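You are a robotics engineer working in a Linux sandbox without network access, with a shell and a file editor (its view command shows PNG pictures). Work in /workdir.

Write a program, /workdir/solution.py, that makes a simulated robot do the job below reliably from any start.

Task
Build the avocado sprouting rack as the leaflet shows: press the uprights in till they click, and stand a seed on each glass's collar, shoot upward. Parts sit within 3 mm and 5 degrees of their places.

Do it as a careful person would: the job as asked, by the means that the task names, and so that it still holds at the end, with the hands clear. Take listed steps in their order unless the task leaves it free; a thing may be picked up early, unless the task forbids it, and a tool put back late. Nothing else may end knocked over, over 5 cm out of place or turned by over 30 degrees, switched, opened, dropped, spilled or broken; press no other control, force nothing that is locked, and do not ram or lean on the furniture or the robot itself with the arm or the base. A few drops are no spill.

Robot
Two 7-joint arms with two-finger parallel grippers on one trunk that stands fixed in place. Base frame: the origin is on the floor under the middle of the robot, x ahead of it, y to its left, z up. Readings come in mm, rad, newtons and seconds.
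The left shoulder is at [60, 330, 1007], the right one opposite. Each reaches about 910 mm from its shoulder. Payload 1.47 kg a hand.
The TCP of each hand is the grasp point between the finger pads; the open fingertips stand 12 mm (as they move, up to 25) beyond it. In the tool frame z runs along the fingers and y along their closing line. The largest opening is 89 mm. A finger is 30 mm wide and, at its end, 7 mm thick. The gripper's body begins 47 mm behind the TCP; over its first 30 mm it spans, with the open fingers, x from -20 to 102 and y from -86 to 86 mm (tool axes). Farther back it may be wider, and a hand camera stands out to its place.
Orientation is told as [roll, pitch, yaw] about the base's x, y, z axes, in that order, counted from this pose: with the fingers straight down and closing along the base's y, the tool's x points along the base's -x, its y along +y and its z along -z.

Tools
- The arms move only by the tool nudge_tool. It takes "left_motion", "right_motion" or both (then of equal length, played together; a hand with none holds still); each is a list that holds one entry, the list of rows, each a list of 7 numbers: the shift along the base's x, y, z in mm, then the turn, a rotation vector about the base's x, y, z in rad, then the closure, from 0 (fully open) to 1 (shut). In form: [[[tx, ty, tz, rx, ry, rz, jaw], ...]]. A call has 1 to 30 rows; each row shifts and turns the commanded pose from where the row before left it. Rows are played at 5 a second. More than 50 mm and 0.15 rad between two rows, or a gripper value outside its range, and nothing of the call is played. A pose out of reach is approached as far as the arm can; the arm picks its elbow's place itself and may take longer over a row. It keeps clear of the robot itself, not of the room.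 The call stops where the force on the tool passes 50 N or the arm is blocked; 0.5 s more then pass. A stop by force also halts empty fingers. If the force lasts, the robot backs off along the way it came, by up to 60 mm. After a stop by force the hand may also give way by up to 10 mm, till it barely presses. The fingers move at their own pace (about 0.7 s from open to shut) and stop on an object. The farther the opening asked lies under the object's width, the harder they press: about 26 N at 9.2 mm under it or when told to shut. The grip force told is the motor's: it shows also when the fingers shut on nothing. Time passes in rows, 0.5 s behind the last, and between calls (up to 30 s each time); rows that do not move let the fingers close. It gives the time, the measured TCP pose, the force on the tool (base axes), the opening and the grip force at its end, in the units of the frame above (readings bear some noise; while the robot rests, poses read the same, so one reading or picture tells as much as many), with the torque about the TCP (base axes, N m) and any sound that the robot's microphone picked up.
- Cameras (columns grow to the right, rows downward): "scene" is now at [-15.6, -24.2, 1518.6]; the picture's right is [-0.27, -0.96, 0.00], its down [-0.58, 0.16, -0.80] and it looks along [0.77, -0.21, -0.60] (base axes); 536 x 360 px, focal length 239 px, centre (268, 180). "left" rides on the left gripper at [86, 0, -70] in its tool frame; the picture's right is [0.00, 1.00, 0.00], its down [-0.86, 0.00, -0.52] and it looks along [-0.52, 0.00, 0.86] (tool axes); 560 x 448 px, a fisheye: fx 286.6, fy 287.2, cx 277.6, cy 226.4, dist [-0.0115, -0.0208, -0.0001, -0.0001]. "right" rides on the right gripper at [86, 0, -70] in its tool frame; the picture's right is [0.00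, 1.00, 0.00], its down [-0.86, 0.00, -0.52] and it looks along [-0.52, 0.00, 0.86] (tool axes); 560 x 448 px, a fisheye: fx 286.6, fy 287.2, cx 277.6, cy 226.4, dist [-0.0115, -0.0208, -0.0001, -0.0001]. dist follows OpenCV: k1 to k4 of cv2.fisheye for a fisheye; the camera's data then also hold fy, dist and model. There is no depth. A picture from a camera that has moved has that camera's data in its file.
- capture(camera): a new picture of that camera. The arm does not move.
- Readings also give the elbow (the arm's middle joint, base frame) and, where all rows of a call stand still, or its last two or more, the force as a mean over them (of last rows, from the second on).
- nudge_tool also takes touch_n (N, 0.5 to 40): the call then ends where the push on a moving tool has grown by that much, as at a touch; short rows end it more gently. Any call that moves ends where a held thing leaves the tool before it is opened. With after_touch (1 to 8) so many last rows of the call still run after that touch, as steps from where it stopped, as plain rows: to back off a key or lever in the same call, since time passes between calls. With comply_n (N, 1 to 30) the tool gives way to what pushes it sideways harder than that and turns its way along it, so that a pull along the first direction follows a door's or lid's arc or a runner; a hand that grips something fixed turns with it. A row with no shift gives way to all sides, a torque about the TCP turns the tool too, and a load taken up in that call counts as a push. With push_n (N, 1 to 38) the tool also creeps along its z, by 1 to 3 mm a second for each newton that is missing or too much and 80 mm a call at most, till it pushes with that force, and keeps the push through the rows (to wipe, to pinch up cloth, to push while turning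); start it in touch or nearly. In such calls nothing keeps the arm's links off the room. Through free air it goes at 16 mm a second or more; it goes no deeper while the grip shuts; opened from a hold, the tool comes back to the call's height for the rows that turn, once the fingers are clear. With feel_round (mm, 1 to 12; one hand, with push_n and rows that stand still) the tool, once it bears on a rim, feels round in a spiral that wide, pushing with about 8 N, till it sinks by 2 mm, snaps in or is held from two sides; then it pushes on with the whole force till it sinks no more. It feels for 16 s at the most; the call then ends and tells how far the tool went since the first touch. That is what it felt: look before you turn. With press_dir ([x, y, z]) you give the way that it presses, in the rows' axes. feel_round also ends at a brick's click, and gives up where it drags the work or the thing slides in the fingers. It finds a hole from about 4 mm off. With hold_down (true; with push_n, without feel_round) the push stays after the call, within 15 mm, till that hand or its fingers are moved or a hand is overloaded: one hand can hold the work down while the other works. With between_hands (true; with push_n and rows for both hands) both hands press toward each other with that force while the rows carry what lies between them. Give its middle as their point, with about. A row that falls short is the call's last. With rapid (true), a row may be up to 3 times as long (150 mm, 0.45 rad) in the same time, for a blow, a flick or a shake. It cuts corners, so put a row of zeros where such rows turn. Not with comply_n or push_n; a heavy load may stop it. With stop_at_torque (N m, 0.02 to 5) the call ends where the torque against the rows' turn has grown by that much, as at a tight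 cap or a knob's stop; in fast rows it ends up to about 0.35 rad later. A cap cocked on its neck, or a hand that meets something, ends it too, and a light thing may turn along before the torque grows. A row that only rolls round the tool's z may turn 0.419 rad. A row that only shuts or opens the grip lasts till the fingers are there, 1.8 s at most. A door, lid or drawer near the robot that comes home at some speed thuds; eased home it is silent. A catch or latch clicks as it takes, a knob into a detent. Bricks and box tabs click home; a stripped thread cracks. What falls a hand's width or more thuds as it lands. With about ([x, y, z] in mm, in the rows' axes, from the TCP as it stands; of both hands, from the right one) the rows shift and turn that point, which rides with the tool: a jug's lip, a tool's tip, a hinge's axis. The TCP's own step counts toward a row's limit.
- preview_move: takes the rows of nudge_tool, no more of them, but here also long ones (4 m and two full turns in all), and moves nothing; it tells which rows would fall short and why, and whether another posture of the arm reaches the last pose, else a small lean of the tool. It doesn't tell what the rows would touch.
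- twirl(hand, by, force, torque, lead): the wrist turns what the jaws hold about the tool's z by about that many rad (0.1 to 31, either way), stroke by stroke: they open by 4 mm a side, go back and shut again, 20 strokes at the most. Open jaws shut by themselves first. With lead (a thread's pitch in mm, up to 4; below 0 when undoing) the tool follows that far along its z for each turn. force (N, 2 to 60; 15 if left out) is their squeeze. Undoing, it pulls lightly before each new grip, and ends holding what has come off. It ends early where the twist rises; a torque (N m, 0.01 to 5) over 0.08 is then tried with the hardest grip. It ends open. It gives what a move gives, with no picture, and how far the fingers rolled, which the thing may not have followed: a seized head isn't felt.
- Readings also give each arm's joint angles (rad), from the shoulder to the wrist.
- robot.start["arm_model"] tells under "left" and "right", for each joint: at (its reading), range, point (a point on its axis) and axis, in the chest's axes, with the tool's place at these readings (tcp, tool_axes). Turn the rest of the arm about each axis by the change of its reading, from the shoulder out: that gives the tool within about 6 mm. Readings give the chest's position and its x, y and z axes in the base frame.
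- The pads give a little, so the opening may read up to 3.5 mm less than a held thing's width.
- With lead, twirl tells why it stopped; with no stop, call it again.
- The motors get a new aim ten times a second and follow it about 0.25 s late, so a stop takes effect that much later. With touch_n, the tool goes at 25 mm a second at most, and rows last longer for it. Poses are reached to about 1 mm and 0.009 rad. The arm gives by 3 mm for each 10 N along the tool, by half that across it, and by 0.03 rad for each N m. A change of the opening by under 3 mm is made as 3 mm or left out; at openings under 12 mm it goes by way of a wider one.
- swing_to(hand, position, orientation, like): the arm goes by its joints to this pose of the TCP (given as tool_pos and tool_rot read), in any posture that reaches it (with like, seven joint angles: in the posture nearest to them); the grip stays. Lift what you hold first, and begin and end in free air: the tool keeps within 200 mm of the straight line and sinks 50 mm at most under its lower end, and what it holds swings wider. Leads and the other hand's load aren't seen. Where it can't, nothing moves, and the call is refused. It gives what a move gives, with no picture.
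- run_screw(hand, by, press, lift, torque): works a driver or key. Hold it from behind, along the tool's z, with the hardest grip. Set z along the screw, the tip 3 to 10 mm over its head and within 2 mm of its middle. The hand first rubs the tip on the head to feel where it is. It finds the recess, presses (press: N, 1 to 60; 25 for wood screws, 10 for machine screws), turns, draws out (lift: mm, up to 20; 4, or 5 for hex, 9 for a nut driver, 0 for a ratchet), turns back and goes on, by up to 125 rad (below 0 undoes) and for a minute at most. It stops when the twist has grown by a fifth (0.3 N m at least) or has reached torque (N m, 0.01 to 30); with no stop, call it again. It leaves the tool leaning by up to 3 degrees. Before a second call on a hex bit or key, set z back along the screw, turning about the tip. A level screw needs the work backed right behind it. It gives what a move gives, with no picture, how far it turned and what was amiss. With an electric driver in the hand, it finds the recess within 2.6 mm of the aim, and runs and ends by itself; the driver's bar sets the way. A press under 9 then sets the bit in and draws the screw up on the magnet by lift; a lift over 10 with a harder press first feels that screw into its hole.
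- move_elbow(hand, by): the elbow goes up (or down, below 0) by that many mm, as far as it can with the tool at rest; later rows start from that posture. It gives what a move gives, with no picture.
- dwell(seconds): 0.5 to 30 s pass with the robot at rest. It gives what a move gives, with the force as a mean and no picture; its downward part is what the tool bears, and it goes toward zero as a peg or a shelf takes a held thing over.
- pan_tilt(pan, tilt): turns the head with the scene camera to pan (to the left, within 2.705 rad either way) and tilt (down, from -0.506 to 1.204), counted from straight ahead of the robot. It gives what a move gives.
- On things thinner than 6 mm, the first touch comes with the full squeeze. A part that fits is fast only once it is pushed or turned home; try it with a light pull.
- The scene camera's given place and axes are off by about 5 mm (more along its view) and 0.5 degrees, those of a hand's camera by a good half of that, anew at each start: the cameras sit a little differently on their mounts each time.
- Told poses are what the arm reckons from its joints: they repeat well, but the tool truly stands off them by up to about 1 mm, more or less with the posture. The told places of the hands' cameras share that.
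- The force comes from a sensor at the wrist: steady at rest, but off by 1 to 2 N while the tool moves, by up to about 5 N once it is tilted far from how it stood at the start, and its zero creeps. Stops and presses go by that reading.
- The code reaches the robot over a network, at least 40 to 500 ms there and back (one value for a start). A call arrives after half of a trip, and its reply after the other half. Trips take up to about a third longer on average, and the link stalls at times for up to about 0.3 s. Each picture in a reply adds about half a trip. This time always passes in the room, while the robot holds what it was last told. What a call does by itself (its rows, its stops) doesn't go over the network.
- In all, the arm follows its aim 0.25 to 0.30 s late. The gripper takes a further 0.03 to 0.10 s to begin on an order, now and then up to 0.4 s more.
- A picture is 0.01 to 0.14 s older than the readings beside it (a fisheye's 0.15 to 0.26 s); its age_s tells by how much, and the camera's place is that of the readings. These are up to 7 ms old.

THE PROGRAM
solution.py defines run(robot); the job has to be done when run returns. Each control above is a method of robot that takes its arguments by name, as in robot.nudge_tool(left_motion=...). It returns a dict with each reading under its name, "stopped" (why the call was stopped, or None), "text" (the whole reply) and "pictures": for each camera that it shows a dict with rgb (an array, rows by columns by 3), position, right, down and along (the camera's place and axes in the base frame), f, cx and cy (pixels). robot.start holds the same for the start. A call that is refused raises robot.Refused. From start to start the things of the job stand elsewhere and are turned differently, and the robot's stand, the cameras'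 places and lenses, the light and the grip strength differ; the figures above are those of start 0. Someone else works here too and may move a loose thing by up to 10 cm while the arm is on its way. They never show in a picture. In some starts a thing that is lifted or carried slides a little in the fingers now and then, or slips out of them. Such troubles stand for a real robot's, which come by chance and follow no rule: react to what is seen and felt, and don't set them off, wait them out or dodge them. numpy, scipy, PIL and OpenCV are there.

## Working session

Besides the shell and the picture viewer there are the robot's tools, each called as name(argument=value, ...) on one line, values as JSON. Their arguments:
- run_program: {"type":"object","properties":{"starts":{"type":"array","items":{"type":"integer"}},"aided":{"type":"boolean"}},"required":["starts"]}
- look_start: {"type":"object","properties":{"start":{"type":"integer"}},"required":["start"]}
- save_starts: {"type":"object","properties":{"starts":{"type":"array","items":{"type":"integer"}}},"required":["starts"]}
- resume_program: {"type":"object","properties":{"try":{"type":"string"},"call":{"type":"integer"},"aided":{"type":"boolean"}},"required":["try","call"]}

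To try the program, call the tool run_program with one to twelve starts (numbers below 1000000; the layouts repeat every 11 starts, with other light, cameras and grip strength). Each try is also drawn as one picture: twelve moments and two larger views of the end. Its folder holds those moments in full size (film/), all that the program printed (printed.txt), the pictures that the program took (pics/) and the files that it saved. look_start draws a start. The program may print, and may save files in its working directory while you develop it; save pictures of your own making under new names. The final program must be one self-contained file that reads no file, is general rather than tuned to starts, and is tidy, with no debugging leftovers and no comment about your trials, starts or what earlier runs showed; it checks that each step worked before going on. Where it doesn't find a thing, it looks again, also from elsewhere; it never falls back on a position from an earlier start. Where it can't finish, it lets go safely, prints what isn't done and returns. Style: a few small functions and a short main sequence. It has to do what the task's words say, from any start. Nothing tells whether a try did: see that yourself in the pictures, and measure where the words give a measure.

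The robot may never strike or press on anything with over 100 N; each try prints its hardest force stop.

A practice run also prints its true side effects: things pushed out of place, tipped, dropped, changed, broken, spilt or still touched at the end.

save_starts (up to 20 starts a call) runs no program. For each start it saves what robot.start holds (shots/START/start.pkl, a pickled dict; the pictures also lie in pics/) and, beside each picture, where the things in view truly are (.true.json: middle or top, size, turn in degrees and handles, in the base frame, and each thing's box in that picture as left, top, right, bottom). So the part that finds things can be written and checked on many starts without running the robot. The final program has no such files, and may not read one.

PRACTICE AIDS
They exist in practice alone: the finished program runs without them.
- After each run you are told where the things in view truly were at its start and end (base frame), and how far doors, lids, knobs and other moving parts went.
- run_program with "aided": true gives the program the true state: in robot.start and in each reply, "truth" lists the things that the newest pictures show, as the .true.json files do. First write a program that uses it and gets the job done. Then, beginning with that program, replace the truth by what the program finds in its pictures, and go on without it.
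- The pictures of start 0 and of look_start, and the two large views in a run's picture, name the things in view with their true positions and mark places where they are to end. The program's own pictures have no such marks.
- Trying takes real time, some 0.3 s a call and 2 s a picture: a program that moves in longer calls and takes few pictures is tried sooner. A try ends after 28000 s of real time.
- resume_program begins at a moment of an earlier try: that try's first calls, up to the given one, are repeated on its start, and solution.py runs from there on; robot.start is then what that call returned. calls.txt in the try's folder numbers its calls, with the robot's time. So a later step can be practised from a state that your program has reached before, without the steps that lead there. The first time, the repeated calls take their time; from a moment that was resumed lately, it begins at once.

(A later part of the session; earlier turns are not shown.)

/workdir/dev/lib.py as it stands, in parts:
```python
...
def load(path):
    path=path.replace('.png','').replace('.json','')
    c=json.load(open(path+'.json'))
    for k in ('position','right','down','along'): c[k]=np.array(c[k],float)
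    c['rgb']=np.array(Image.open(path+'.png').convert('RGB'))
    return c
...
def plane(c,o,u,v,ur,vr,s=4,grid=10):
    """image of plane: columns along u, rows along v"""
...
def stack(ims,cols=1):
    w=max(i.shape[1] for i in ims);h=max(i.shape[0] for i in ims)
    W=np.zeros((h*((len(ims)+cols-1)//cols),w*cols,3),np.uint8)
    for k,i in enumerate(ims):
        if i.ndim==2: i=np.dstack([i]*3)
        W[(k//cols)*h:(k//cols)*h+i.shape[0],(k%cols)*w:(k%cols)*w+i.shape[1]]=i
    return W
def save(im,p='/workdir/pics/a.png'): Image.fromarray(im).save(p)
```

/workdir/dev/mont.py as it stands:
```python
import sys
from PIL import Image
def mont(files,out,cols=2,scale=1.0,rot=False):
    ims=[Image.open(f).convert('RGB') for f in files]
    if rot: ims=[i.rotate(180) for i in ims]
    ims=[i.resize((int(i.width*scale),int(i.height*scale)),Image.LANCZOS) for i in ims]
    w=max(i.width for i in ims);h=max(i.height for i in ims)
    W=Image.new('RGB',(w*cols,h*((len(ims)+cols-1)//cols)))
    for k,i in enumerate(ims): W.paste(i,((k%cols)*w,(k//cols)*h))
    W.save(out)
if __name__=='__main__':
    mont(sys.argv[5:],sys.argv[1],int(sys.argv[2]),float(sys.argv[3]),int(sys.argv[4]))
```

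```bash
cd /workdir; d=$(ls -d runs/* | tail -1); echo $d; cut -c1-220 $d/printed.txt; ls $d/pics/*.png
```

```text
runs/003_start0
t: 3.9
left_tool_pos: [500.0, 250.1, 1049.8]
left_tool_rot: [-0.003, 0.005, -3.14]
left_ft_force: [0.0, -0.2, 0.1]
left_wrist_torque: [0.02, 0.0, 0.0]
left_gripper_width: 88.8
left_grasp_force: 0.0
left_joint angles: [0.045, -0.113, 0.127, 1.929, 0.01, 1.323, 0.171]
left_elbow: [78.0, 321.8, 1304.0]
right_tool_pos: [384.8, -256.9, 1089.7]
right_tool_rot: [0.0, 0.0, 0.002]
right_ft_force: [0.0, 0.0, 0.0]
right_wrist_torque: [0.0, -0.01, 0.0]
right_gripper_width: 88.8
right_grasp_force: 0.1
right_joint angles: [1.306, -0.744, -0.712, 2.121, -0.459, 1.621, -2.429]
right_elbow: [49.1, -502.1, 1250.0]
chest position: [-0.0, -0.1, 1007.1]
chest axes: [[1.0, 0.0, 0.0], [0.0, 1.0, 0.0], [0.0, 0.0, 1.0]]
head pan, tilt: [-0.272, 0.648]
t: 7.5
left_tool_pos: [500.0, 249.9, 1049.8]
left_tool_rot: [-0.003, 0.005, 3.142]
left_ft_force: [0.0, 0.0, 0.1]
left_wrist_torque: [0.0, 0.01, 0.0]
left_gripper_width: 88.8
left_grasp_force: 0.1
left_joint angles: [0.047, -0.113, 0.127, 1.929, 0.01, 1.323, 0.171]
left_elbow: [78.0, 321.8, 1304.0]
right_tool_pos: [499.8, -299.8, 1050.0]
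right_tool_rot: [0.0, 0.002, 3.14]
right_ft_force: [0.1, -0.2, 0.2]
right_wrist_torque: [0.01, 0.02, -0.02]
right_gripper_width: 88.8
right_grasp_force: 0.0
right_joint angles: [0.07, -0.133, -0.002, 1.948, 0.0, 1.325, 0.072]
right_elbow: [72.9, -329.1, 1304.0]
chest position: [-0.0, -0.1, 1007.1]
chest axes: [[1.0, 0.0, 0.0], [0.0, 1.0, 0.0], [0.0, 0.0, 1.0]]
head pan, tilt: [-0.272, 0.648]
go   right 9.4 [ 0.6 -0.7  0.4] [0.002 0.006 0.   ] None [0.009, 0.131, -0.019, 2.391, 0.087, 0.101, -0.096] [0.0, 0.0, 0.5]
dwel right 10.5 [ 0.4 -0.5  0. ] [-0.     0.002  0.   ] None [0.01, 0.131, -0.021, 2.393, 0.086, 0.096, -0.093] [0.1, 0.0, 0.4]
go   right 11.3 [-0.3  0.4  0.1] [-0.     0.002  0.   ] None [0.016, 0.129, -0.024, 2.396, 0.08, 0.096, -0.086] [0.1, -0.4, 0.4]
[{'name': 'rack base', 'centre': [702.0, -64.0, 764.0], 'size': [344.0, 96.0, 20.0], 'yaw': -90.0, 'tilt': 0, 'foot_top_z': [754.0, 774.0]}, {'name': 'sprouting glass', 'centre': [695.0, 176.0, 806.0], 'size': [42.0, 42.
go   right 13.1 [0.4 0.  0.5] [0.002 0.    0.002] None [0.026, 0.347, -0.047, 2.114, 0.028, 0.681, -0.042] [0.2, 0.0, -0.2]
dwel right 14.2 [0.1 0.  0.7] [ 0.002 -0.    -0.   ] None [0.026, 0.346, -0.049, 2.115, 0.028, 0.681, -0.042] [0.3, -0.2, -0.2]
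go   right 15.0 [ 0.2  0.4 -0.4] [ 0.002 -0.    -0.   ] None [0.026, 0.347, -0.047, 2.117, 0.028, 0.679, -0.042] [0.2, -0.2, -0.2]
go   right 16.8 [ 0.7 -1.7 -0.2] [-0.006  0.004 -0.001] None [0.014, 0.403, -0.031, 1.995, 0.052, 0.222, -0.058] [0.4, -0.4, 0.8]
dwel right 17.8 [ 0.2 -0.7  0. ] [-0.006  0.001 -0.002] None [0.017, 0.401, -0.033, 2.0, 0.051, 0.216, -0.056] [0.0, -0.1, 0.3]
go   right 18.7 [ 0.2 -0.6  0. ] [ 0.002 -0.001 -0.001] None [0.003, 0.401, -0.017, 2.002, 0.063, 0.213, -0.068] [-0.1, -0.2, 0.3]
go   right 20.6 [-0.7  0.4  0.3] [ 0.     0.    -0.002] None [0.021, 0.424, -0.044, 1.674, 0.021, 1.044, -0.028] [0.1, -0.4, -0.1]
dwel right 21.7 [-0.5  0.5  0.1] [ 0.     0.    -0.002] None [0.021, 0.426, -0.044, 1.674, 0.021, 1.044, -0.03] [-0.1, -0.2, 0.0]
go   right 22.5 [0.5 0.  0.2] [ 0.     0.    -0.002] None [0.019, 0.428, -0.044, 1.669, 0.023, 1.045, -0.03] [-0.2, -0.1, -0.2]
go   right 24.3 [-1.2  0.2  0.2] [-0.006 -0.001  0.005] None [0.021, -0.024, -0.04, 2.342, 0.021, 0.298, -0.044] [-0.2, -0.2, 0.5]
go   right 26.5 [ 1.9  0.2 -0.6] [-0.     0.001  0.002] None [0.435, 0.384, 0.023, 1.911, -0.574, 0.429, 0.925] [0.4, -0.1, 0.9]
dwel right 27.6 [ 1.4  0.7 -0.5] [0.002 0.001 0.005] None [0.433, 0.382, 0.023, 1.915, -0.574, 0.426, 0.925] [0.0, -0.2, 0.5]
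go   right 28.5 [ 0.1 -0.1 -0.5] [ 0.002 -0.    -0.005] None [0.438, 0.379, 0.019, 1.918, -0.578, 0.429, 0.937] [0.1, -0.1, 0.6]
go   right 29.8 [-0.4 -0.6  0.9] [-0.    -0.005 -0.002] None [0.396, 0.14, 0.145, 2.025, -0.312, 0.695, 0.75] [-0.5, -0.1, 0.3]
dwel right 30.9 [-0.2 -0.3  0.5] [-0.    -0.004 -0.002] None [0.396, 0.143, 0.145, 2.021, -0.311, 0.696, 0.749] [0.0, -0.2, 0.2]
go   right 31.8 [ 0.3 -0.2 -0.4] [ 0.004  0.005 -0.002] None [0.393, 0.147, 0.147, 2.016, -0.3, 0.703, 0.74] [-0.1, -0.1, 0.4]
go   right 35.3 [0.1 0.3 0.2] [-0.004 -0.003  0.007] None [-0.079, 0.627, 0.672, 1.782, 0.161, 0.613, -1.251] [0.5, -0.7, -0.1]
dwel right 36.4 [0.2 0.  0.4] [-0.004 -0.003  0.005] None [-0.08, 0.625, 0.672, 1.784, 0.161, 0.611, -1.25] [0.5, -0.8, -0.1]
go   right 37.2 [-0.6  0.3 -0.1] [ 0.005 -0.006 -0.004] None [-0.086, 0.621, 0.679, 1.798, 0.171, 0.592, -1.253] [0.6, -0.7, -0.2]
go   right 39.6 [ 0.4 -0.1  0.3] [0.001 0.004 0.002] None [-0.466, 1.353, 1.25, 1.77, 0.387, 0.333, -1.894] [1.8, -1.5, 0.0]
dwel right 40.6 [ 0.1 -0.1 -0.1] [0.    0.004 0.002] None [-0.466, 1.351, 1.248, 1.77, 0.387, 0.333, -1.894] [1.8, -1.6, -0.2]
go   right 41.5 [ 0.  -0.1 -0.1] [-0.002 -0.004  0.004] None [-0.466, 1.351, 1.25, 1.773, 0.384, 0.328, -1.899] [1.8, -1.4, 0.0]
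go   right 44.3 [-0.5 -0.1 -0.5] [-0.001  0.001 -0.004] None [-0.25, 0.091, 0.723, 2.211, 0.274, 0.377, -0.557] [0.5, -0.5, 0.2]
go   right 46.3 [ 0.3 -0.1  0.4] [ 0.002 -0.002  0.004] None [-0.476, -0.41, 0.511, 2.414, 0.276, 0.752, -0.138] [0.0, -0.1, 0.2]
go   left 48.1 [-0.6  0.3 -0.2] [0.002 0.006 0.001] None [0.023, 0.038, 0.176, 2.409, -0.518, 0.213, 0.679] [0.2, -0.3, 0.4]
dwel left 49.2 [-0.2  0.2 -0.4] [-0.     0.004  0.   ] None [0.023, 0.038, 0.176, 2.407, -0.52, 0.211, 0.679] [0.0, 0.5, 0.7]
go   left 50.1 [0.1 0.  0.5] [-0.     0.004  0.   ] None [0.023, 0.037, 0.178, 2.407, -0.513, 0.215, 0.675] [-0.1, 0.4, 0.5]
go   left 52.0 [-0.4 -0.6  0.2] [-0.003 -0.006 -0.002] None [0.023, 0.091, 0.229, 2.14, -0.024, 0.909, 0.262] [0.0, 0.2, 0.0]
dwel left 53.1 [-0.3 -0.3  0.2] [-0.001 -0.006 -0.002] None [0.023, 0.091, 0.227, 2.14, -0.024, 0.909, 0.262] [0.0, 0.1, -0.2]
go   left 53.9 [ 0.4 -0.4 -0.9] [ 0.     0.004 -0.002] None [0.023, 0.101, 0.227, 2.128, -0.028, 0.92, 0.264] [0.0, 0.1, 0.1]
go   left 55.7 [0.2 0.2 1. ] [-0.004  0.002  0.001] None [0.079, 0.351, 0.113, 1.899, -0.323, 0.396, 0.445] [-0.1, 0.7, 0.6]
dwel left 56.8 [-0.2  0.2  0.8] [-0.004 -0.001  0.001] None [0.08, 0.349, 0.112, 1.904, -0.326, 0.389, 0.447] [-0.3, 0.3, 0.5]
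go   left 57.6 [-0.1  0.8 -0.4] [-0.003 -0.001  0.002] None [0.04, 0.353, 0.152, 1.902, -0.358, 0.393, 0.468] [0.2, 0.7, 0.2]
go   left 60.2 [0.5 0.5 0.6] [0.004 0.006 0.001] None [0.394, 0.44, 0.066, 1.822, -0.571, 0.473, 0.906] [0.1, 0.0, 0.5]
dwel left 61.2 [0.5 0.4 0.5] [0.004 0.006 0.001] None [0.394, 0.44, 0.066, 1.822, -0.571, 0.473, 0.908] [0.1, 0.0, 0.4]
go   left 62.9 [-0.1 -1.4 -0.8] [ 0.003 -0.003  0.001] None [0.403, 0.44, 0.058, 1.827, -0.586, 0.461, 0.925] [-0.2, 0.3, 0.7]
go   left 64.7 [-0.5  0.4  1.3] [-0.004  0.002 -0.001] None [0.384, 0.665, 0.281, 1.567, -0.553, 0.358, 0.496] [-0.3, 0.0, 0.7]
dwel left 65.7 [-0.8  0.8  1.2] [-0.005  0.003 -0.   ] None [0.384, 0.663, 0.281, 1.571, -0.553, 0.353, 0.497] [-0.1, 0.1, 0.6]
go   left 66.6 [ 0.6 -0.2 -0.1] [ 0.003  0.    -0.   ] None [0.393, 0.67, 0.272, 1.559, -0.559, 0.363, 0.501] [-0.1, 0.0, 0.8]
runs/003_start0/pics/000_left.png
runs/003_start0/pics/000_right.png
runs/003_start0/pics/000_scene.png
runs/003_start0/pics/007_right.png
runs/003_start0/pics/012_right.png
runs/003_start0/pics/017_right.png
runs/003_start0/pics/021_right.png
runs/003_start0/pics/027_right.png
runs/003_start0/pics/032_right.png
runs/003_start0/pics/037_right.png
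runs/003_start0/pics/042_right.png
runs/003_start0/pics/049_left.png
runs/003_start0/pics/054_left.png
runs/003_start0/pics/059_left.png
runs/003_start0/pics/064_left.png
runs/003_start0/pics/068_left.png
```

```bash
cd /workdir/runs/003_start0/pics; python3 /workdir/dev/mont.py /workdir/pics/a.png 3 1.2 0 007_right.png 012_right.png 017_right.png 021_right.png 027_right.png 032_right.png 037_right.png 042_right.png 049_left.png 054_left.png 059_left.png 064_left.png
```

```text
(no output)
```

View /workdir/pics/a.png

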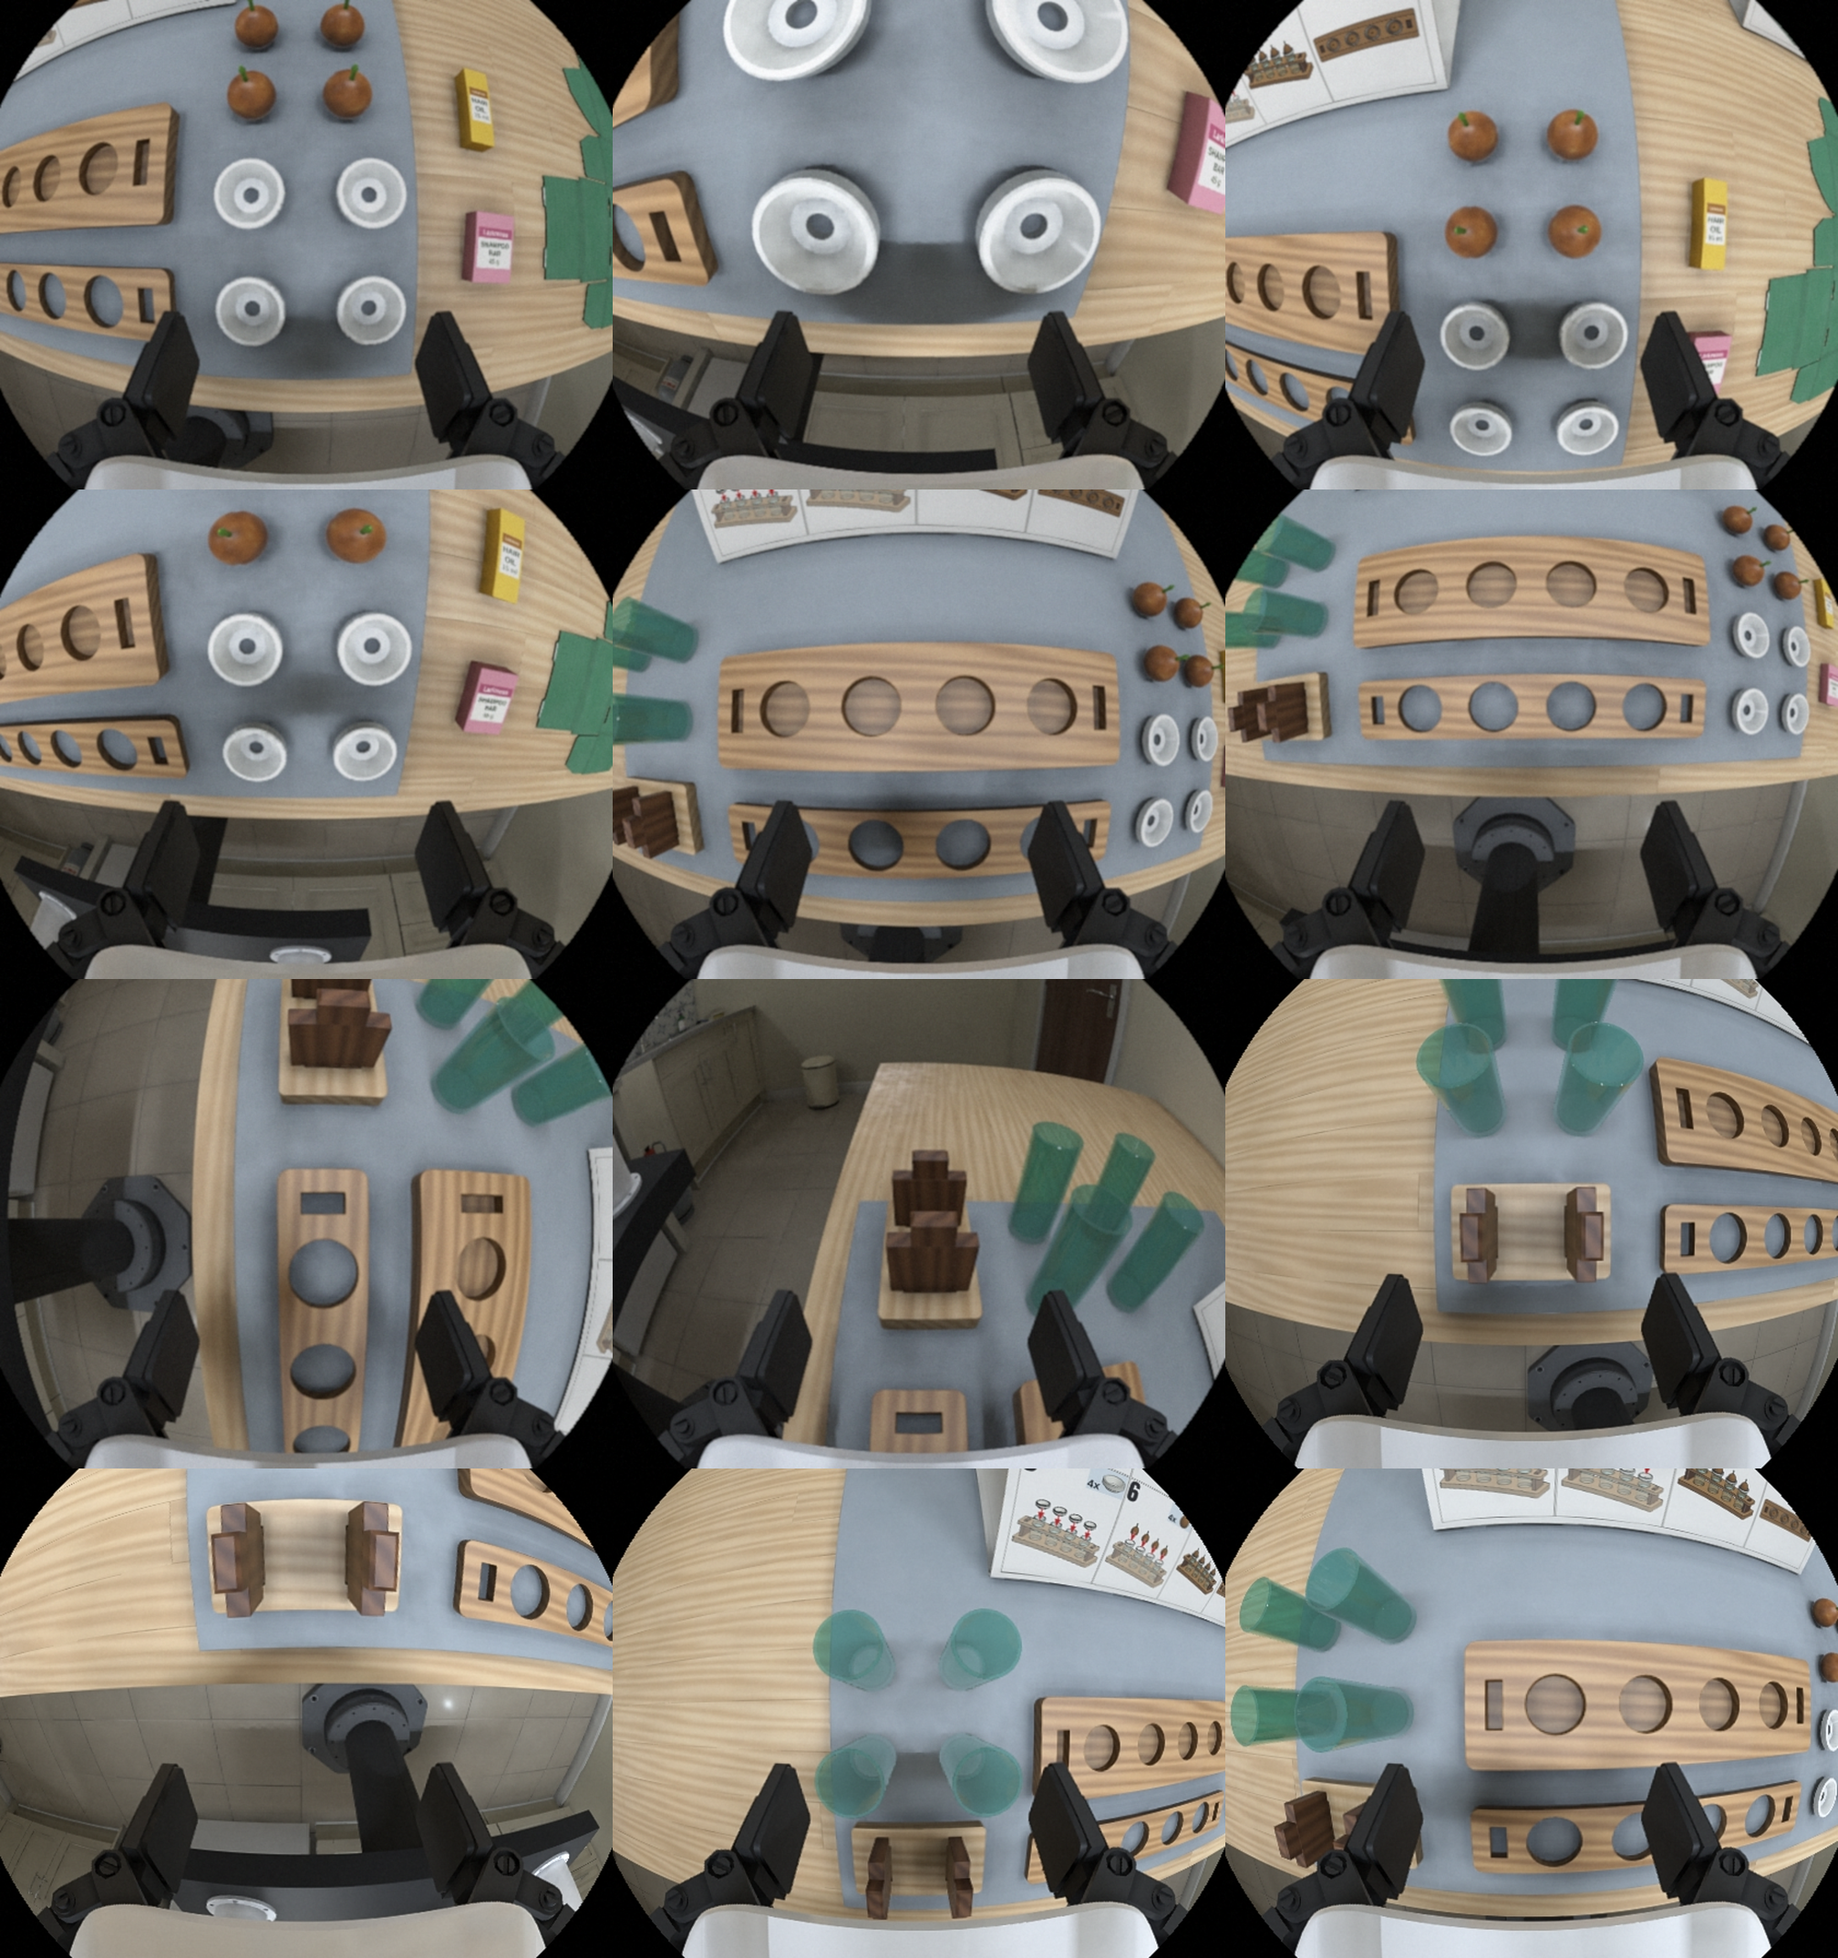

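```bash
cd /workdir/dev; python3 -c "
from lib import *
D='/workdir/runs/003_start0/pics/'
a=load(D+'037_right'); b=load(D+'042_right'); c=load(D+'012_right'); e=load(D+'054_left')
d=load('/workdir/runs/002_start0/pics/015_right'); f=load('/workdir/runs/002_start0/pics/013_right')
ims=[plane(x,[598,177,800],[1,0,0],[0,0,-1],(-40,40),(-55,50),6) for x in (a,b)]
ims+=[plane(d,[818,-299,800],[0.7,-0.7,0],[0,0,-1],(-40,40),(-55,50),6)]
v=np.array([818,-299,0])-d['position']*[1,1,0]; v/=np.linalg.norm(v)
ims[-1]=plane(d,[818,-299,800],[v[1],-v[0],0],[0,0,-1],(-40,40),(-55,50),6)
ims+=[plane(c,[594,-300,773],[0,-1,0],[-1,0,0],(-40,40),(-50,50),6)]
ims+=[plane(e,[598,183,841],[0,-1,0],[-1,0,0],(-40,40),(-50,50),6)]
ims+=[plane(load(D+'007_right'),[676,-300,773],[0,-1,0],[-1,0,0],(-40,40),(-50,50),6)]
save(stack(ims,3))
"
```

```text
(no output)
```

View /workdir/pics/a.png

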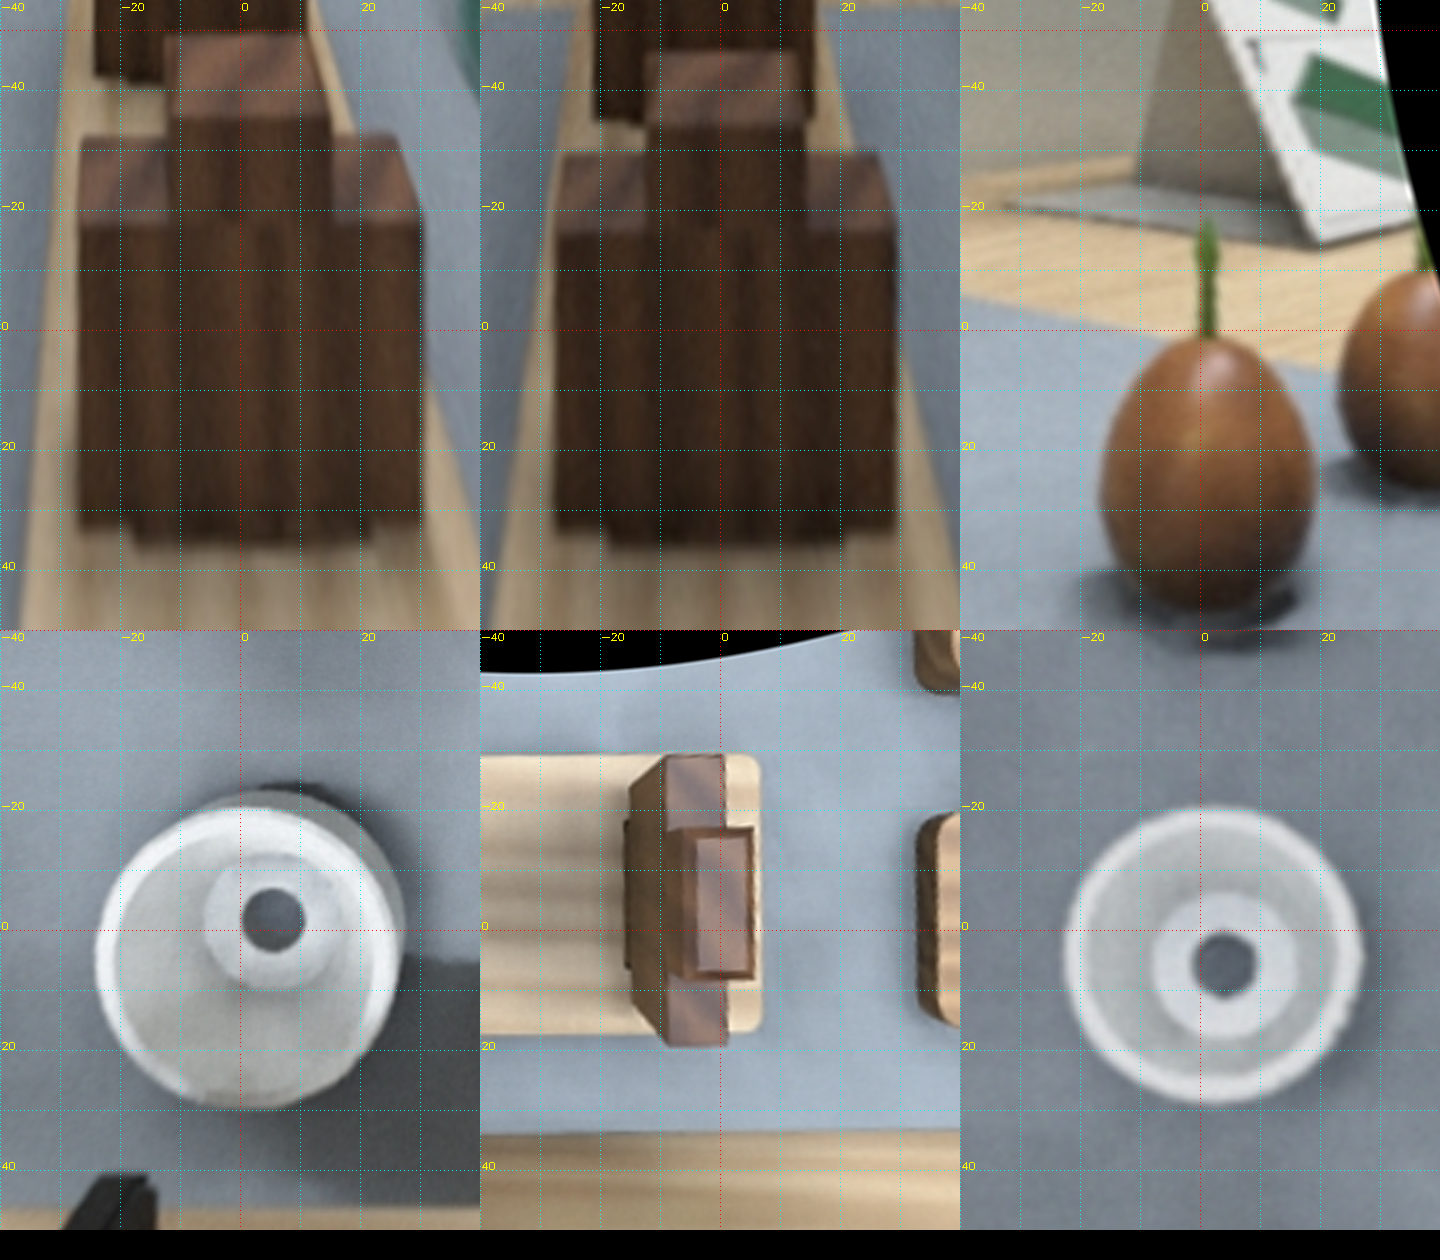

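```bash
cd /workdir; cat > dev/base_exp.py <<'EOF'
import numpy as np, pickle, time
from scipy.spatial.transform import Rotation as Rot
np.set_printoptions(suppress=True,linewidth=200)
def ori(az,lean): return Rot.from_euler('z',az,degrees=True)*Rot.from_euler('y',-lean,degrees=True)*Rot.from_euler('z',np.pi)
class Bot:
    def __init__(s,robot):
        s.robot=robot; s.r=robot.start; s.jaw={'left':0,'right':0}; s.cmd={}
        for h in ('left','right'): s.cmd[h]=s.pose(h)
    def pose(s,h): return np.array(s.r[h+'_tool_pos']), Rot.from_euler('xyz',s.r[h+'_tool_rot'])
    def rep(s,h,tag):
        r=s.r; p0,q0=s.pose(h); p,q=s.cmd[h]
        extra=[l for l in r['text'].split('\n') if not l.startswith(('t:','left_','right_','chest','head','left joints','right joints'))]
        print(tag,h[0],r['t'],p0,np.round(p0-p,1),np.round((q0*q.inv()).as_rotvec(),3),'F',r[h+'_ft_force'],'T',r[h+'_wrist_torque'],'w',r[h+'_gripper_width'],r[h+'_grasp_force'],extra or '')
    def rows(s,h,rows,tag='rows',**kw):
        s.r=s.robot.nudge_tool(**{h+'_motion':[[[float(x) for x in row] for row in rows]]},**kw)
        p,q=s.cmd[h]
        for row in rows: p=p+np.array(row[:3]); q=Rot.from_rotvec(row[3:6])*q
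        s.cmd[h]=(p,q); s.rep(h,tag)
        if s.r['stopped'] or 'push_n' in kw or 'comply_n' in kw: s.cmd[h]=s.pose(h)
        return s.r
    def go(s,h,p,q1=None,w=None,step=40,hold=0,**kw):
        p0,q0=s.cmd[h]
        if q1 is None: q1=q0
        if w is not None: s.jaw[h]=min(1,max(0,1-w/88.8))
        d=np.array(p)-p0; w=(q1*q0.inv()).as_rotvec()
        n=int(max(np.linalg.norm(d)/step,np.linalg.norm(w)/0.12))+1
        return s.rows(h,[[*(d/n),*(w/n),s.jaw[h]] for _ in range(n)]+[[0]*6+[s.jaw[h]]]*hold,'go',**kw)
    def by(s,h,d,**kw): return s.go(h,s.cmd[h][0]+np.array(d),**kw)
    def grip(s,h,w):
        s.jaw[h]=min(1,max(0,1-w/88.8)); return s.rows(h,[[0]*6+[s.jaw[h]]],'grip')
    def still(s,h,n,**kw): return s.rows(h,[[0]*6+[s.jaw[h]]]*n,'still',**kw)
    def swing(s,h,p,q):
        s.r=s.robot.swing_to(hand=h,position=[float(x) for x in p],orientation=[float(x) for x in q.as_euler('xyz')],like=[0,0,0,1.9,0,1.3,0]); s.cmd[h]=(np.array(p,float),q); s.rep(h,'swing')
    def pic(s,h):
        r=s.robot.capture(camera=h); s.truth=r.get('truth'); return r['pictures'][h]
    def show(s,name):
        print('   ',[(t['centre'],t['yaw'],t['tilt'],t['foot_top_z']) for t in s.truth if name in t['name']])
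EOF
cat dev/base_exp.py > solution.py; cat >> solution.py <<'EOF'
def run(robot):
    b=Bot(robot)
    b.swing('left',[500,250,1000],ori(0,0)); b.swing('right',[500,-300,1000],ori(0,0))
    h='left'
    b.go(h,[598,247,900],ori(0,15),w=45)
    for i in range(3): b.still(h,2)
    for i in range(6): b.by(h,[0.3,0,0])
    for i in range(6): b.by(h,[-0.3,0,0])
    for i in range(6): b.by(h,[0,0.3,0])
    for i in range(6): b.by(h,[0,-0.3,0])
    b.pic(h)
    b.go(h,[598,247,812],hold=2); b.pic(h)
    b.grip(h,0); b.pic(h)
    b.by(h,[0,0,40],step=10,hold=2); b.pic(h); b.show('upright')
    b.go(h,[598,247,900])
    b.go(h,[598,86,900])
    b.go(h,[702,86,880])
    b.go(h,[702,86,835],hold=2); b.pic(h); b.show('upright'); b.pic('right')
    b.by(h,[0,0,-25],step=2,touch_n=4); b.pic(h); b.show('upright')
    b.still(h,5,push_n=25,feel_round=4,press_dir=[0,0,-1]); b.pic(h); b.show('upright'); b.show('base')
    b.grip(h,45); b.by(h,[0,0,60]); b.pic(h); b.show('upright')
EOF
```

```text
(no output)
```

run_program(starts=[0], aided=true)

```text
start 0: the program ran to its end; ended at 53 s after 50 calls; force stops 0; side effects: none; picture: runs/004_start0/film.png
truly, at the start (base frame, mm): rack base middle [702.0, -64.0, 764.0], turned -90.0 degrees; sprouting glass middle [695.0, 176.0, 806.0], turned -90.0 degrees; sprouting glass middle [695.0, 256.0, 806.0], turned -90.0 degrees; sprouting glass middle [775.0, 176.0, 806.0], turned -90.0 degrees; sprouting glass middle [775.0, 256.0, 806.0], turned -90.0 degrees; rack rail middle [592.0, -65.0, 760.0], turned -90.0 degrees; seed collar middle [594.0, -300.0, 763.0], turned -90.0 degrees; sprouted seed middle [750.0, -299.0, 785.0], turned -90.0 degrees; seed collar middle [594.0, -385.0, 763.0],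 turned -90.0 degrees; sprouted seed middle [750.0, -369.0, 785.0], turned -40.0 degrees; seed collar middle [676.0, -300.0, 763.0], turned -90.0 degrees; sprouted seed middle [818.0, -299.0, 785.0], turned 10.0 degrees; seed collar middle [676.0, -385.0, 763.0], turned -90.0 degrees; sprouted seed middle [818.0, -369.0, 785.0], turned 60.0 degrees; rack upright middle [598.0, 247.0, 800.0], turned -90.0 degrees; rack upright middle [598.0, 183.0, 800.0], turned -90.0 degrees
truly, at the end (base frame, mm): rack base middle [702.0, -64.0, 764.0], turned -90.0 degrees; sprouting glass middle [695.0, 176.0, 806.0], turned -90.0 degrees; sprouting glass middle [695.0, 256.0, 806.0], turned -90.0 degrees; sprouting glass middle [775.0, 176.0, 806.0], turned -90.0 degrees; sprouting glass middle [775.0, 256.0, 806.0], turned -90.0 degrees; rack rail middle [592.0, -65.0, 760.0], turned -90.0 degrees; seed collar middle [594.0, -300.0, 763.0], turned -90.0 degrees; sprouted seed middle [750.0, -299.0, 785.0], turned -90.0 degrees; seed collar middle [594.0, -385.0, 763.0], turned -90.0 degrees; sprouted seed middle [750.0, -369.0, 785.0], turned -40.0 degrees; seed collar middle [676.0, -300.0, 763.0], turned -90.0 degrees; sprouted seed middle [818.0, -299.0, 785.0], turned 10.0 degrees; seed collar middle [676.0, -385.0, 763.0], turned -90.0 degrees; rack upright middle [701.0, 86.0, 803.0], turned -90.0 degrees; rack upright middle [598.0, 183.0, 800.0], turned -90.0 degrees; parts stand middle [598.0, 215.0, 763.0], turned -90.0 degrees
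 0.3] [ 0.002  0.002 -0.003] F [-0.4, 0.4, 0.4] T [-0.06, -0.02, -0.02] w 45.1 0.0 
go l 32.3 [597.8 247.5 900.3] [-0.2  0.5  0.3] [ 0.002  0.002 -0.003] F [-0.2, 0.4, 0.5] T [-0.06, -0.01, -0.01] w 45.1 0.2 
go l 34.0 [597.5 246.6 811.9] [-0.5 -0.4 -0.1] [ 0.002  0.002 -0.003] F [-0.4, 0.2, 0.5] T [-0.03, -0.03, -0.01] w 45.1 0.0 
grip l 35.4 [597.5 246.6 811.9] [-0.5 -0.4 -0.1] [ 0.002  0.002 -0.003] F [-0.2, 0.2, 0.4] T [0.0, 0.0, 0.0] w 12.0 25.7 
go l 37.6 [597.8 246.6 852. ] [-0.2 -0.4  0. ] [ 0.002  0.002 -0.003] F [0.0, 0.1, 0.0] T [-0.01, 0.01, 0.0] w 12.0 26.2 
    [([598.0, 247.0, 841.0], -90.0, 0, [800.0, 881.0]), ([598.0, 183.0, 800.0], -90.0, 0, [760.0, 841.0])]
go l 38.9 [598.  246.9 900.1] [ 0.  -0.1  0.1] [ 0.002  0.002 -0.003] F [0.0, 0.3, 0.1] T [-0.04, 0.01, -0.01] w 12.0 26.3 
go l 40.5 [598.6  86.6 899.7] [ 0.6  0.6 -0.3] [-0.     0.002  0.002] F [0.0, 0.1, 0.0] T [0.0, 0.01, 0.0] w 12.0 26.3 
go l 41.9 [701.8  85.8 879.6] [-0.2 -0.2 -0.4] [ 0. -0.  0.] F [-0.5, 0.1, -0.4] T [-0.01, -0.07, -0.01] w 12.0 25.6 
go l 43.4 [701.9  86.1 835. ] [-0.1  0.1  0. ] [-0. -0. -0.] F [-0.2, 0.0, 0.3] T [-0.01, -0.02, 0.0] w 12.0 25.9 
    [([702.0, 86.0, 824.0], -90.0, 0, [783.0, 864.0]), ([598.0, 183.0, 800.0], -90.0, 0, [760.0, 841.0])]
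go l 45.8 [701.7  85.9 824.9] [-0.3 -0.1 14.9] [ 0.     0.002 -0.   ] F [-0.3, 0.4, 0.2] T [-0.05, -0.01, -0.01] w 12.0 26.7 ["stopped in row 8 (left hand): the force on the tool changed by as much as was asked; the commanded pose now lies on the row's line, as far along as the tool got"]
    [([702.0, 86.0, 814.0], -90.0, 0, [773.0, 854.0]), ([598.0, 183.0, 800.0], -90.0, 0, [760.0, 841.0])]
still l 50.7 [700.7  85.7 802.8] [ -1.   -0.2 -22.1] [-0.002 -0.096  0.008] F [0.0, -0.5, 1.6] T [-0.01, 0.01, -0.02] w 12.0 25.7 ['the left tool went since the first touch: [-1.0, 0.1, -22.5]', 'heard: snap', 'stopped in row 5 (left hand): it sank and bears again, or is held from two sides; the commanded pose is now the measured one']
    [([701.0, 86.0, 803.0], -90.0, 0, [762.0, 843.0]), ([598.0, 183.0, 800.0], -90.0, 0, [760.0, 841.0])]
    [([702.0, -64.0, 764.0], -90.0, 0, [754.0, 774.0])]
grip l 52.0 [700.6  85.6 802.6] [-0.1 -0.1 -0.2] [ 0. -0.  0.] F [0.0, 0.2, 0.6] T [-0.04, 0.03, -0.02] w 44.8 0.1 
go l 53.1 [701.   86.  861.9] [ 0.3  0.3 -0.9] [ 0. -0.  0.] F [-0.1, 0.4, 0.0] T [-0.06, 0.0, -0.02] w 44.8 0.0 
    [([701.0, 86.0, 803.0], -90.0, 0, [762.0, 843.0]), ([598.0, 183.0, 800.0], -90.0, 0, [760.0, 841.0])]
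```

```bash
cd /workdir; d=$(ls -d runs/* | tail -1); echo $d; cut -c1-420 $d/printed.txt | head -36; cd $d/pics; python3 /workdir/dev/mont.py /workdir/pics/a.png 3 1.1 0 $(ls *.png | grep -v ^000)
```

```text
runs/004_start0
swing l 3.9 [500.2 249.5 999.4] [ 0.2 -0.5 -0.6] [ 0.     0.004 -0.001] F [-0.3, 0.2, 0.3] T [-0.04, -0.04, 0.0] w 88.8 0.0 
swing r 7.5 [ 499.9 -299.5  999.6] [-0.1  0.5 -0.4] [ 0.002  0.001 -0.002] F [0.3, 0.0, -0.2] T [0.0, 0.03, -0.01] w 88.8 0.2 
go l 9.0 [597.7 245.9 900.8] [-0.3 -1.1  0.8] [ 0.002  0.004 -0.004] F [-0.3, 0.0, 0.5] T [-0.02, -0.01, 0.0] w 45.1 0.0 
still l 10.0 [597.4 246.2 900.5] [-0.6 -0.8  0.5] [ 0.002  0.002 -0.003] F [-0.3, 0.2, 0.3] T [-0.03, -0.03, 0.0] w 45.1 0.1 
still l 11.1 [597.5 246.2 900.5] [-0.5 -0.8  0.5] [ 0.002  0.002 -0.003] F [-0.3, 0.2, 0.2] T [-0.03, -0.03, 0.0] w 45.1 0.1 
still l 12.1 [597.5 246.2 900.5] [-0.5 -0.8  0.5] [ 0.002  0.002 -0.003] F [-0.3, 0.2, 0.3] T [-0.03, -0.04, 0.0] w 45.1 0.1 
go l 12.9 [598.7 247.2 900.6] [0.4 0.2 0.6] [ 0.002  0.002 -0.003] F [-0.4, 0.0, 0.5] T [0.01, -0.03, 0.01] w 45.1 0.1 
go l 13.8 [598.7 247.2 900.4] [0.1 0.2 0.4] [ 0.002  0.002 -0.003] F [-0.4, -0.2, 0.4] T [0.03, -0.04, 0.01] w 45.1 0.1 
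go l 14.6 [598.7 247.1 900.5] [-0.2  0.1  0.5] [ 0.002  0.002 -0.003] F [-0.4, 0.0, 0.4] T [0.0, -0.04, 0.0] w 45.1 0.0 
go l 15.4 [598.7 247.2 900.5] [-0.5  0.2  0.5] [ 0.002  0.002 -0.003] F [-0.3, -0.1, 0.4] T [0.01, -0.03, 0.01] w 45.1 0.2 
go l 16.3 [599.9 246.9 900.8] [ 0.4 -0.1  0.8] [ 0.002  0.002 -0.003] F [-0.3, 0.0, 0.3] T [-0.01, -0.02, 0.0] w 45.1 0.0 
go l 17.1 [599.8 247.  900.6] [0.  0.  0.6] [ 0.002  0.002 -0.003] F [-0.3, 0.0, 0.3] T [-0.02, -0.04, 0.0] w 45.1 0.1 
go l 18.0 [599.8 247.  900.7] [0.3 0.  0.7] [ 0.002  0.002 -0.003] F [-0.3, 0.0, 0.4] T [-0.02, -0.02, 0.0] w 45.1 0.1 
go l 18.8 [599.8 246.9 900.7] [ 0.6 -0.1  0.7] [ 0.002  0.002 -0.003] F [-0.3, 0.1, 0.4] T [-0.02, -0.02, 0.0] w 45.1 0.1 
go l 19.6 [598.6 247.3 900.4] [-0.3  0.3  0.4] [ 0.002  0.002 -0.003] F [-0.2, 0.1, 0.4] T [-0.01, -0.02, 0.0] w 45.1 0.1 
go l 20.5 [598.7 247.2 900.5] [0.1 0.2 0.5] [ 0.002  0.002 -0.003] F [-0.1, 0.1, 0.4] T [-0.02, 0.0, 0.0] w 45.1 0.1 
go l 21.3 [598.7 247.3 900.5] [0.4 0.3 0.5] [ 0.002  0.002 -0.003] F [-0.1, 0.2, 0.4] T [-0.04, 0.0, -0.01] w 45.1 0.0 
go l 22.2 [597.8 247.1 900.3] [-0.2  0.1  0.3] [ 0.002  0.002 -0.003] F [-0.3, 0.0, 0.2] T [0.0, -0.02, 0.0] w 45.1 0.1 
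go l 23.0 [597.9 247.1 900.5] [-0.1 -0.2  0.5] [ 0.002  0.002 -0.003] F [-0.3, 0.1, 0.3] T [-0.01, -0.02, 0.0] w 45.1 0.2 
go l 23.9 [597.8 247.1 900.4] [-0.2 -0.5  0.4] [ 0.002  0.002 -0.003] F [-0.3, 0.1, 0.3] T [-0.02, -0.02, 0.0] w 45.1 0.1 
go l 24.7 [597.8 247.1 900.5] [-0.2 -0.8  0.5] [ 0.002  0.002 -0.003] F [-0.2, 0.1, 0.3] T [-0.02, -0.01, 0.0] w 45.1 0.0 
go l 25.5 [598.1 248.4 900.4] [0.1 0.2 0.4] [ 0.002  0.002 -0.003] F [-0.1, 0.2, 0.2] T [-0.02, -0.01, 0.0] w 45.1 0.0 
go l 26.4 [598.1 248.3 900.3] [ 0.1 -0.2  0.3] [ 0.002  0.002 -0.003] F [-0.1, 0.1, 0.2] T [-0.01, 0.01, 0.0] w 45.1 0.1 
go l 27.2 [598.1 248.3 900.3] [ 0.1 -0.5  0.3] [ 0.002  0.002 -0.003] F [-0.2, 0.1, 0.2] T [-0.01, -0.02, 0.0] w 45.1 0.0 
go l 28.1 [598.1 248.2 900.3] [ 0.1 -0.3  0.3] [ 0.002  0.002 -0.003] F [-0.1, 0.1, 0.2] T [-0.02, 0.0, 0.0] w 45.1 0.1 
go l 28.9 [598.1 248.3 900.3] [0.1 0.1 0.3] [ 0.002  0.002 -0.003] F [-0.1, 0.2, 0.2] T [-0.03, -0.01, 0.0] w 45.1 0.0 
go l 29.8 [598.1 248.3 900.3] [0.1 0.4 0.3] [ 0.002  0.002 -0.003] F [-0.2, 0.1, 0.2] T [-0.02, -0.01, 0.0] w 45.1 0.2 
go l 30.6 [597.8 247.4 900.3] [-0.2 -0.2  0.3] [ 0.002  0.002 -0.005] F [-0.3, 0.4, 0.5] T [-0.05, -0.02, -0.01] w 45.1 0.2 
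go l 31.4 [597.8 247.5 900.3] [-0.2  0.2  0.3] [ 0.002  0.002 -0.003] F [-0.4, 0.4, 0.4] T [-0.06, -0.02, -0.02] w 45.1 0.0 
go l 32.3 [597.8 247.5 900.3] [-0.2  0.5  0.3] [ 0.002  0.002 -0.003] F [-0.2, 0.4, 0.5] T [-0.06, -0.01, -0.01] w 45.1 0.2 
go l 34.0 [597.5 246.6 811.9] [-0.5 -0.4 -0.1] [ 0.002  0.002 -0.003] F [-0.4, 0.2, 0.5] T [-0.03, -0.03, -0.01] w 45.1 0.0 
grip l 35.4 [597.5 246.6 811.9] [-0.5 -0.4 -0.1] [ 0.002  0.002 -0.003] F [-0.2, 0.2, 0.4] T [0.0, 0.0, 0.0] w 12.0 25.7 
go l 37.6 [597.8 246.6 852. ] [-0.2 -0.4  0. ] [ 0.002  0.002 -0.003] F [0.0, 0.1, 0.0] T [-0.01, 0.01, 0.0] w 12.0 26.2 
    [([598.0, 247.0, 841.0], -90.0, 0, [800.0, 881.0]), ([598.0, 183.0, 800.0], -90.0, 0, [760.0, 841.0])]
go l 38.9 [598.  246.9 900.1] [ 0.  -0.1  0.1] [ 0.002  0.002 -0.003] F [0.0, 0.3, 0.1] T [-0.04, 0.01, -0.01] w 12.0 26.3 
go l 40.5 [598.6  86.6 899.7] [ 0.6  0.6 -0.3] [-0.     0.002  0.002] F [0.0, 0.1, 0.0] T [0.0, 0.01, 0.0] w 12.0 26.3 
```

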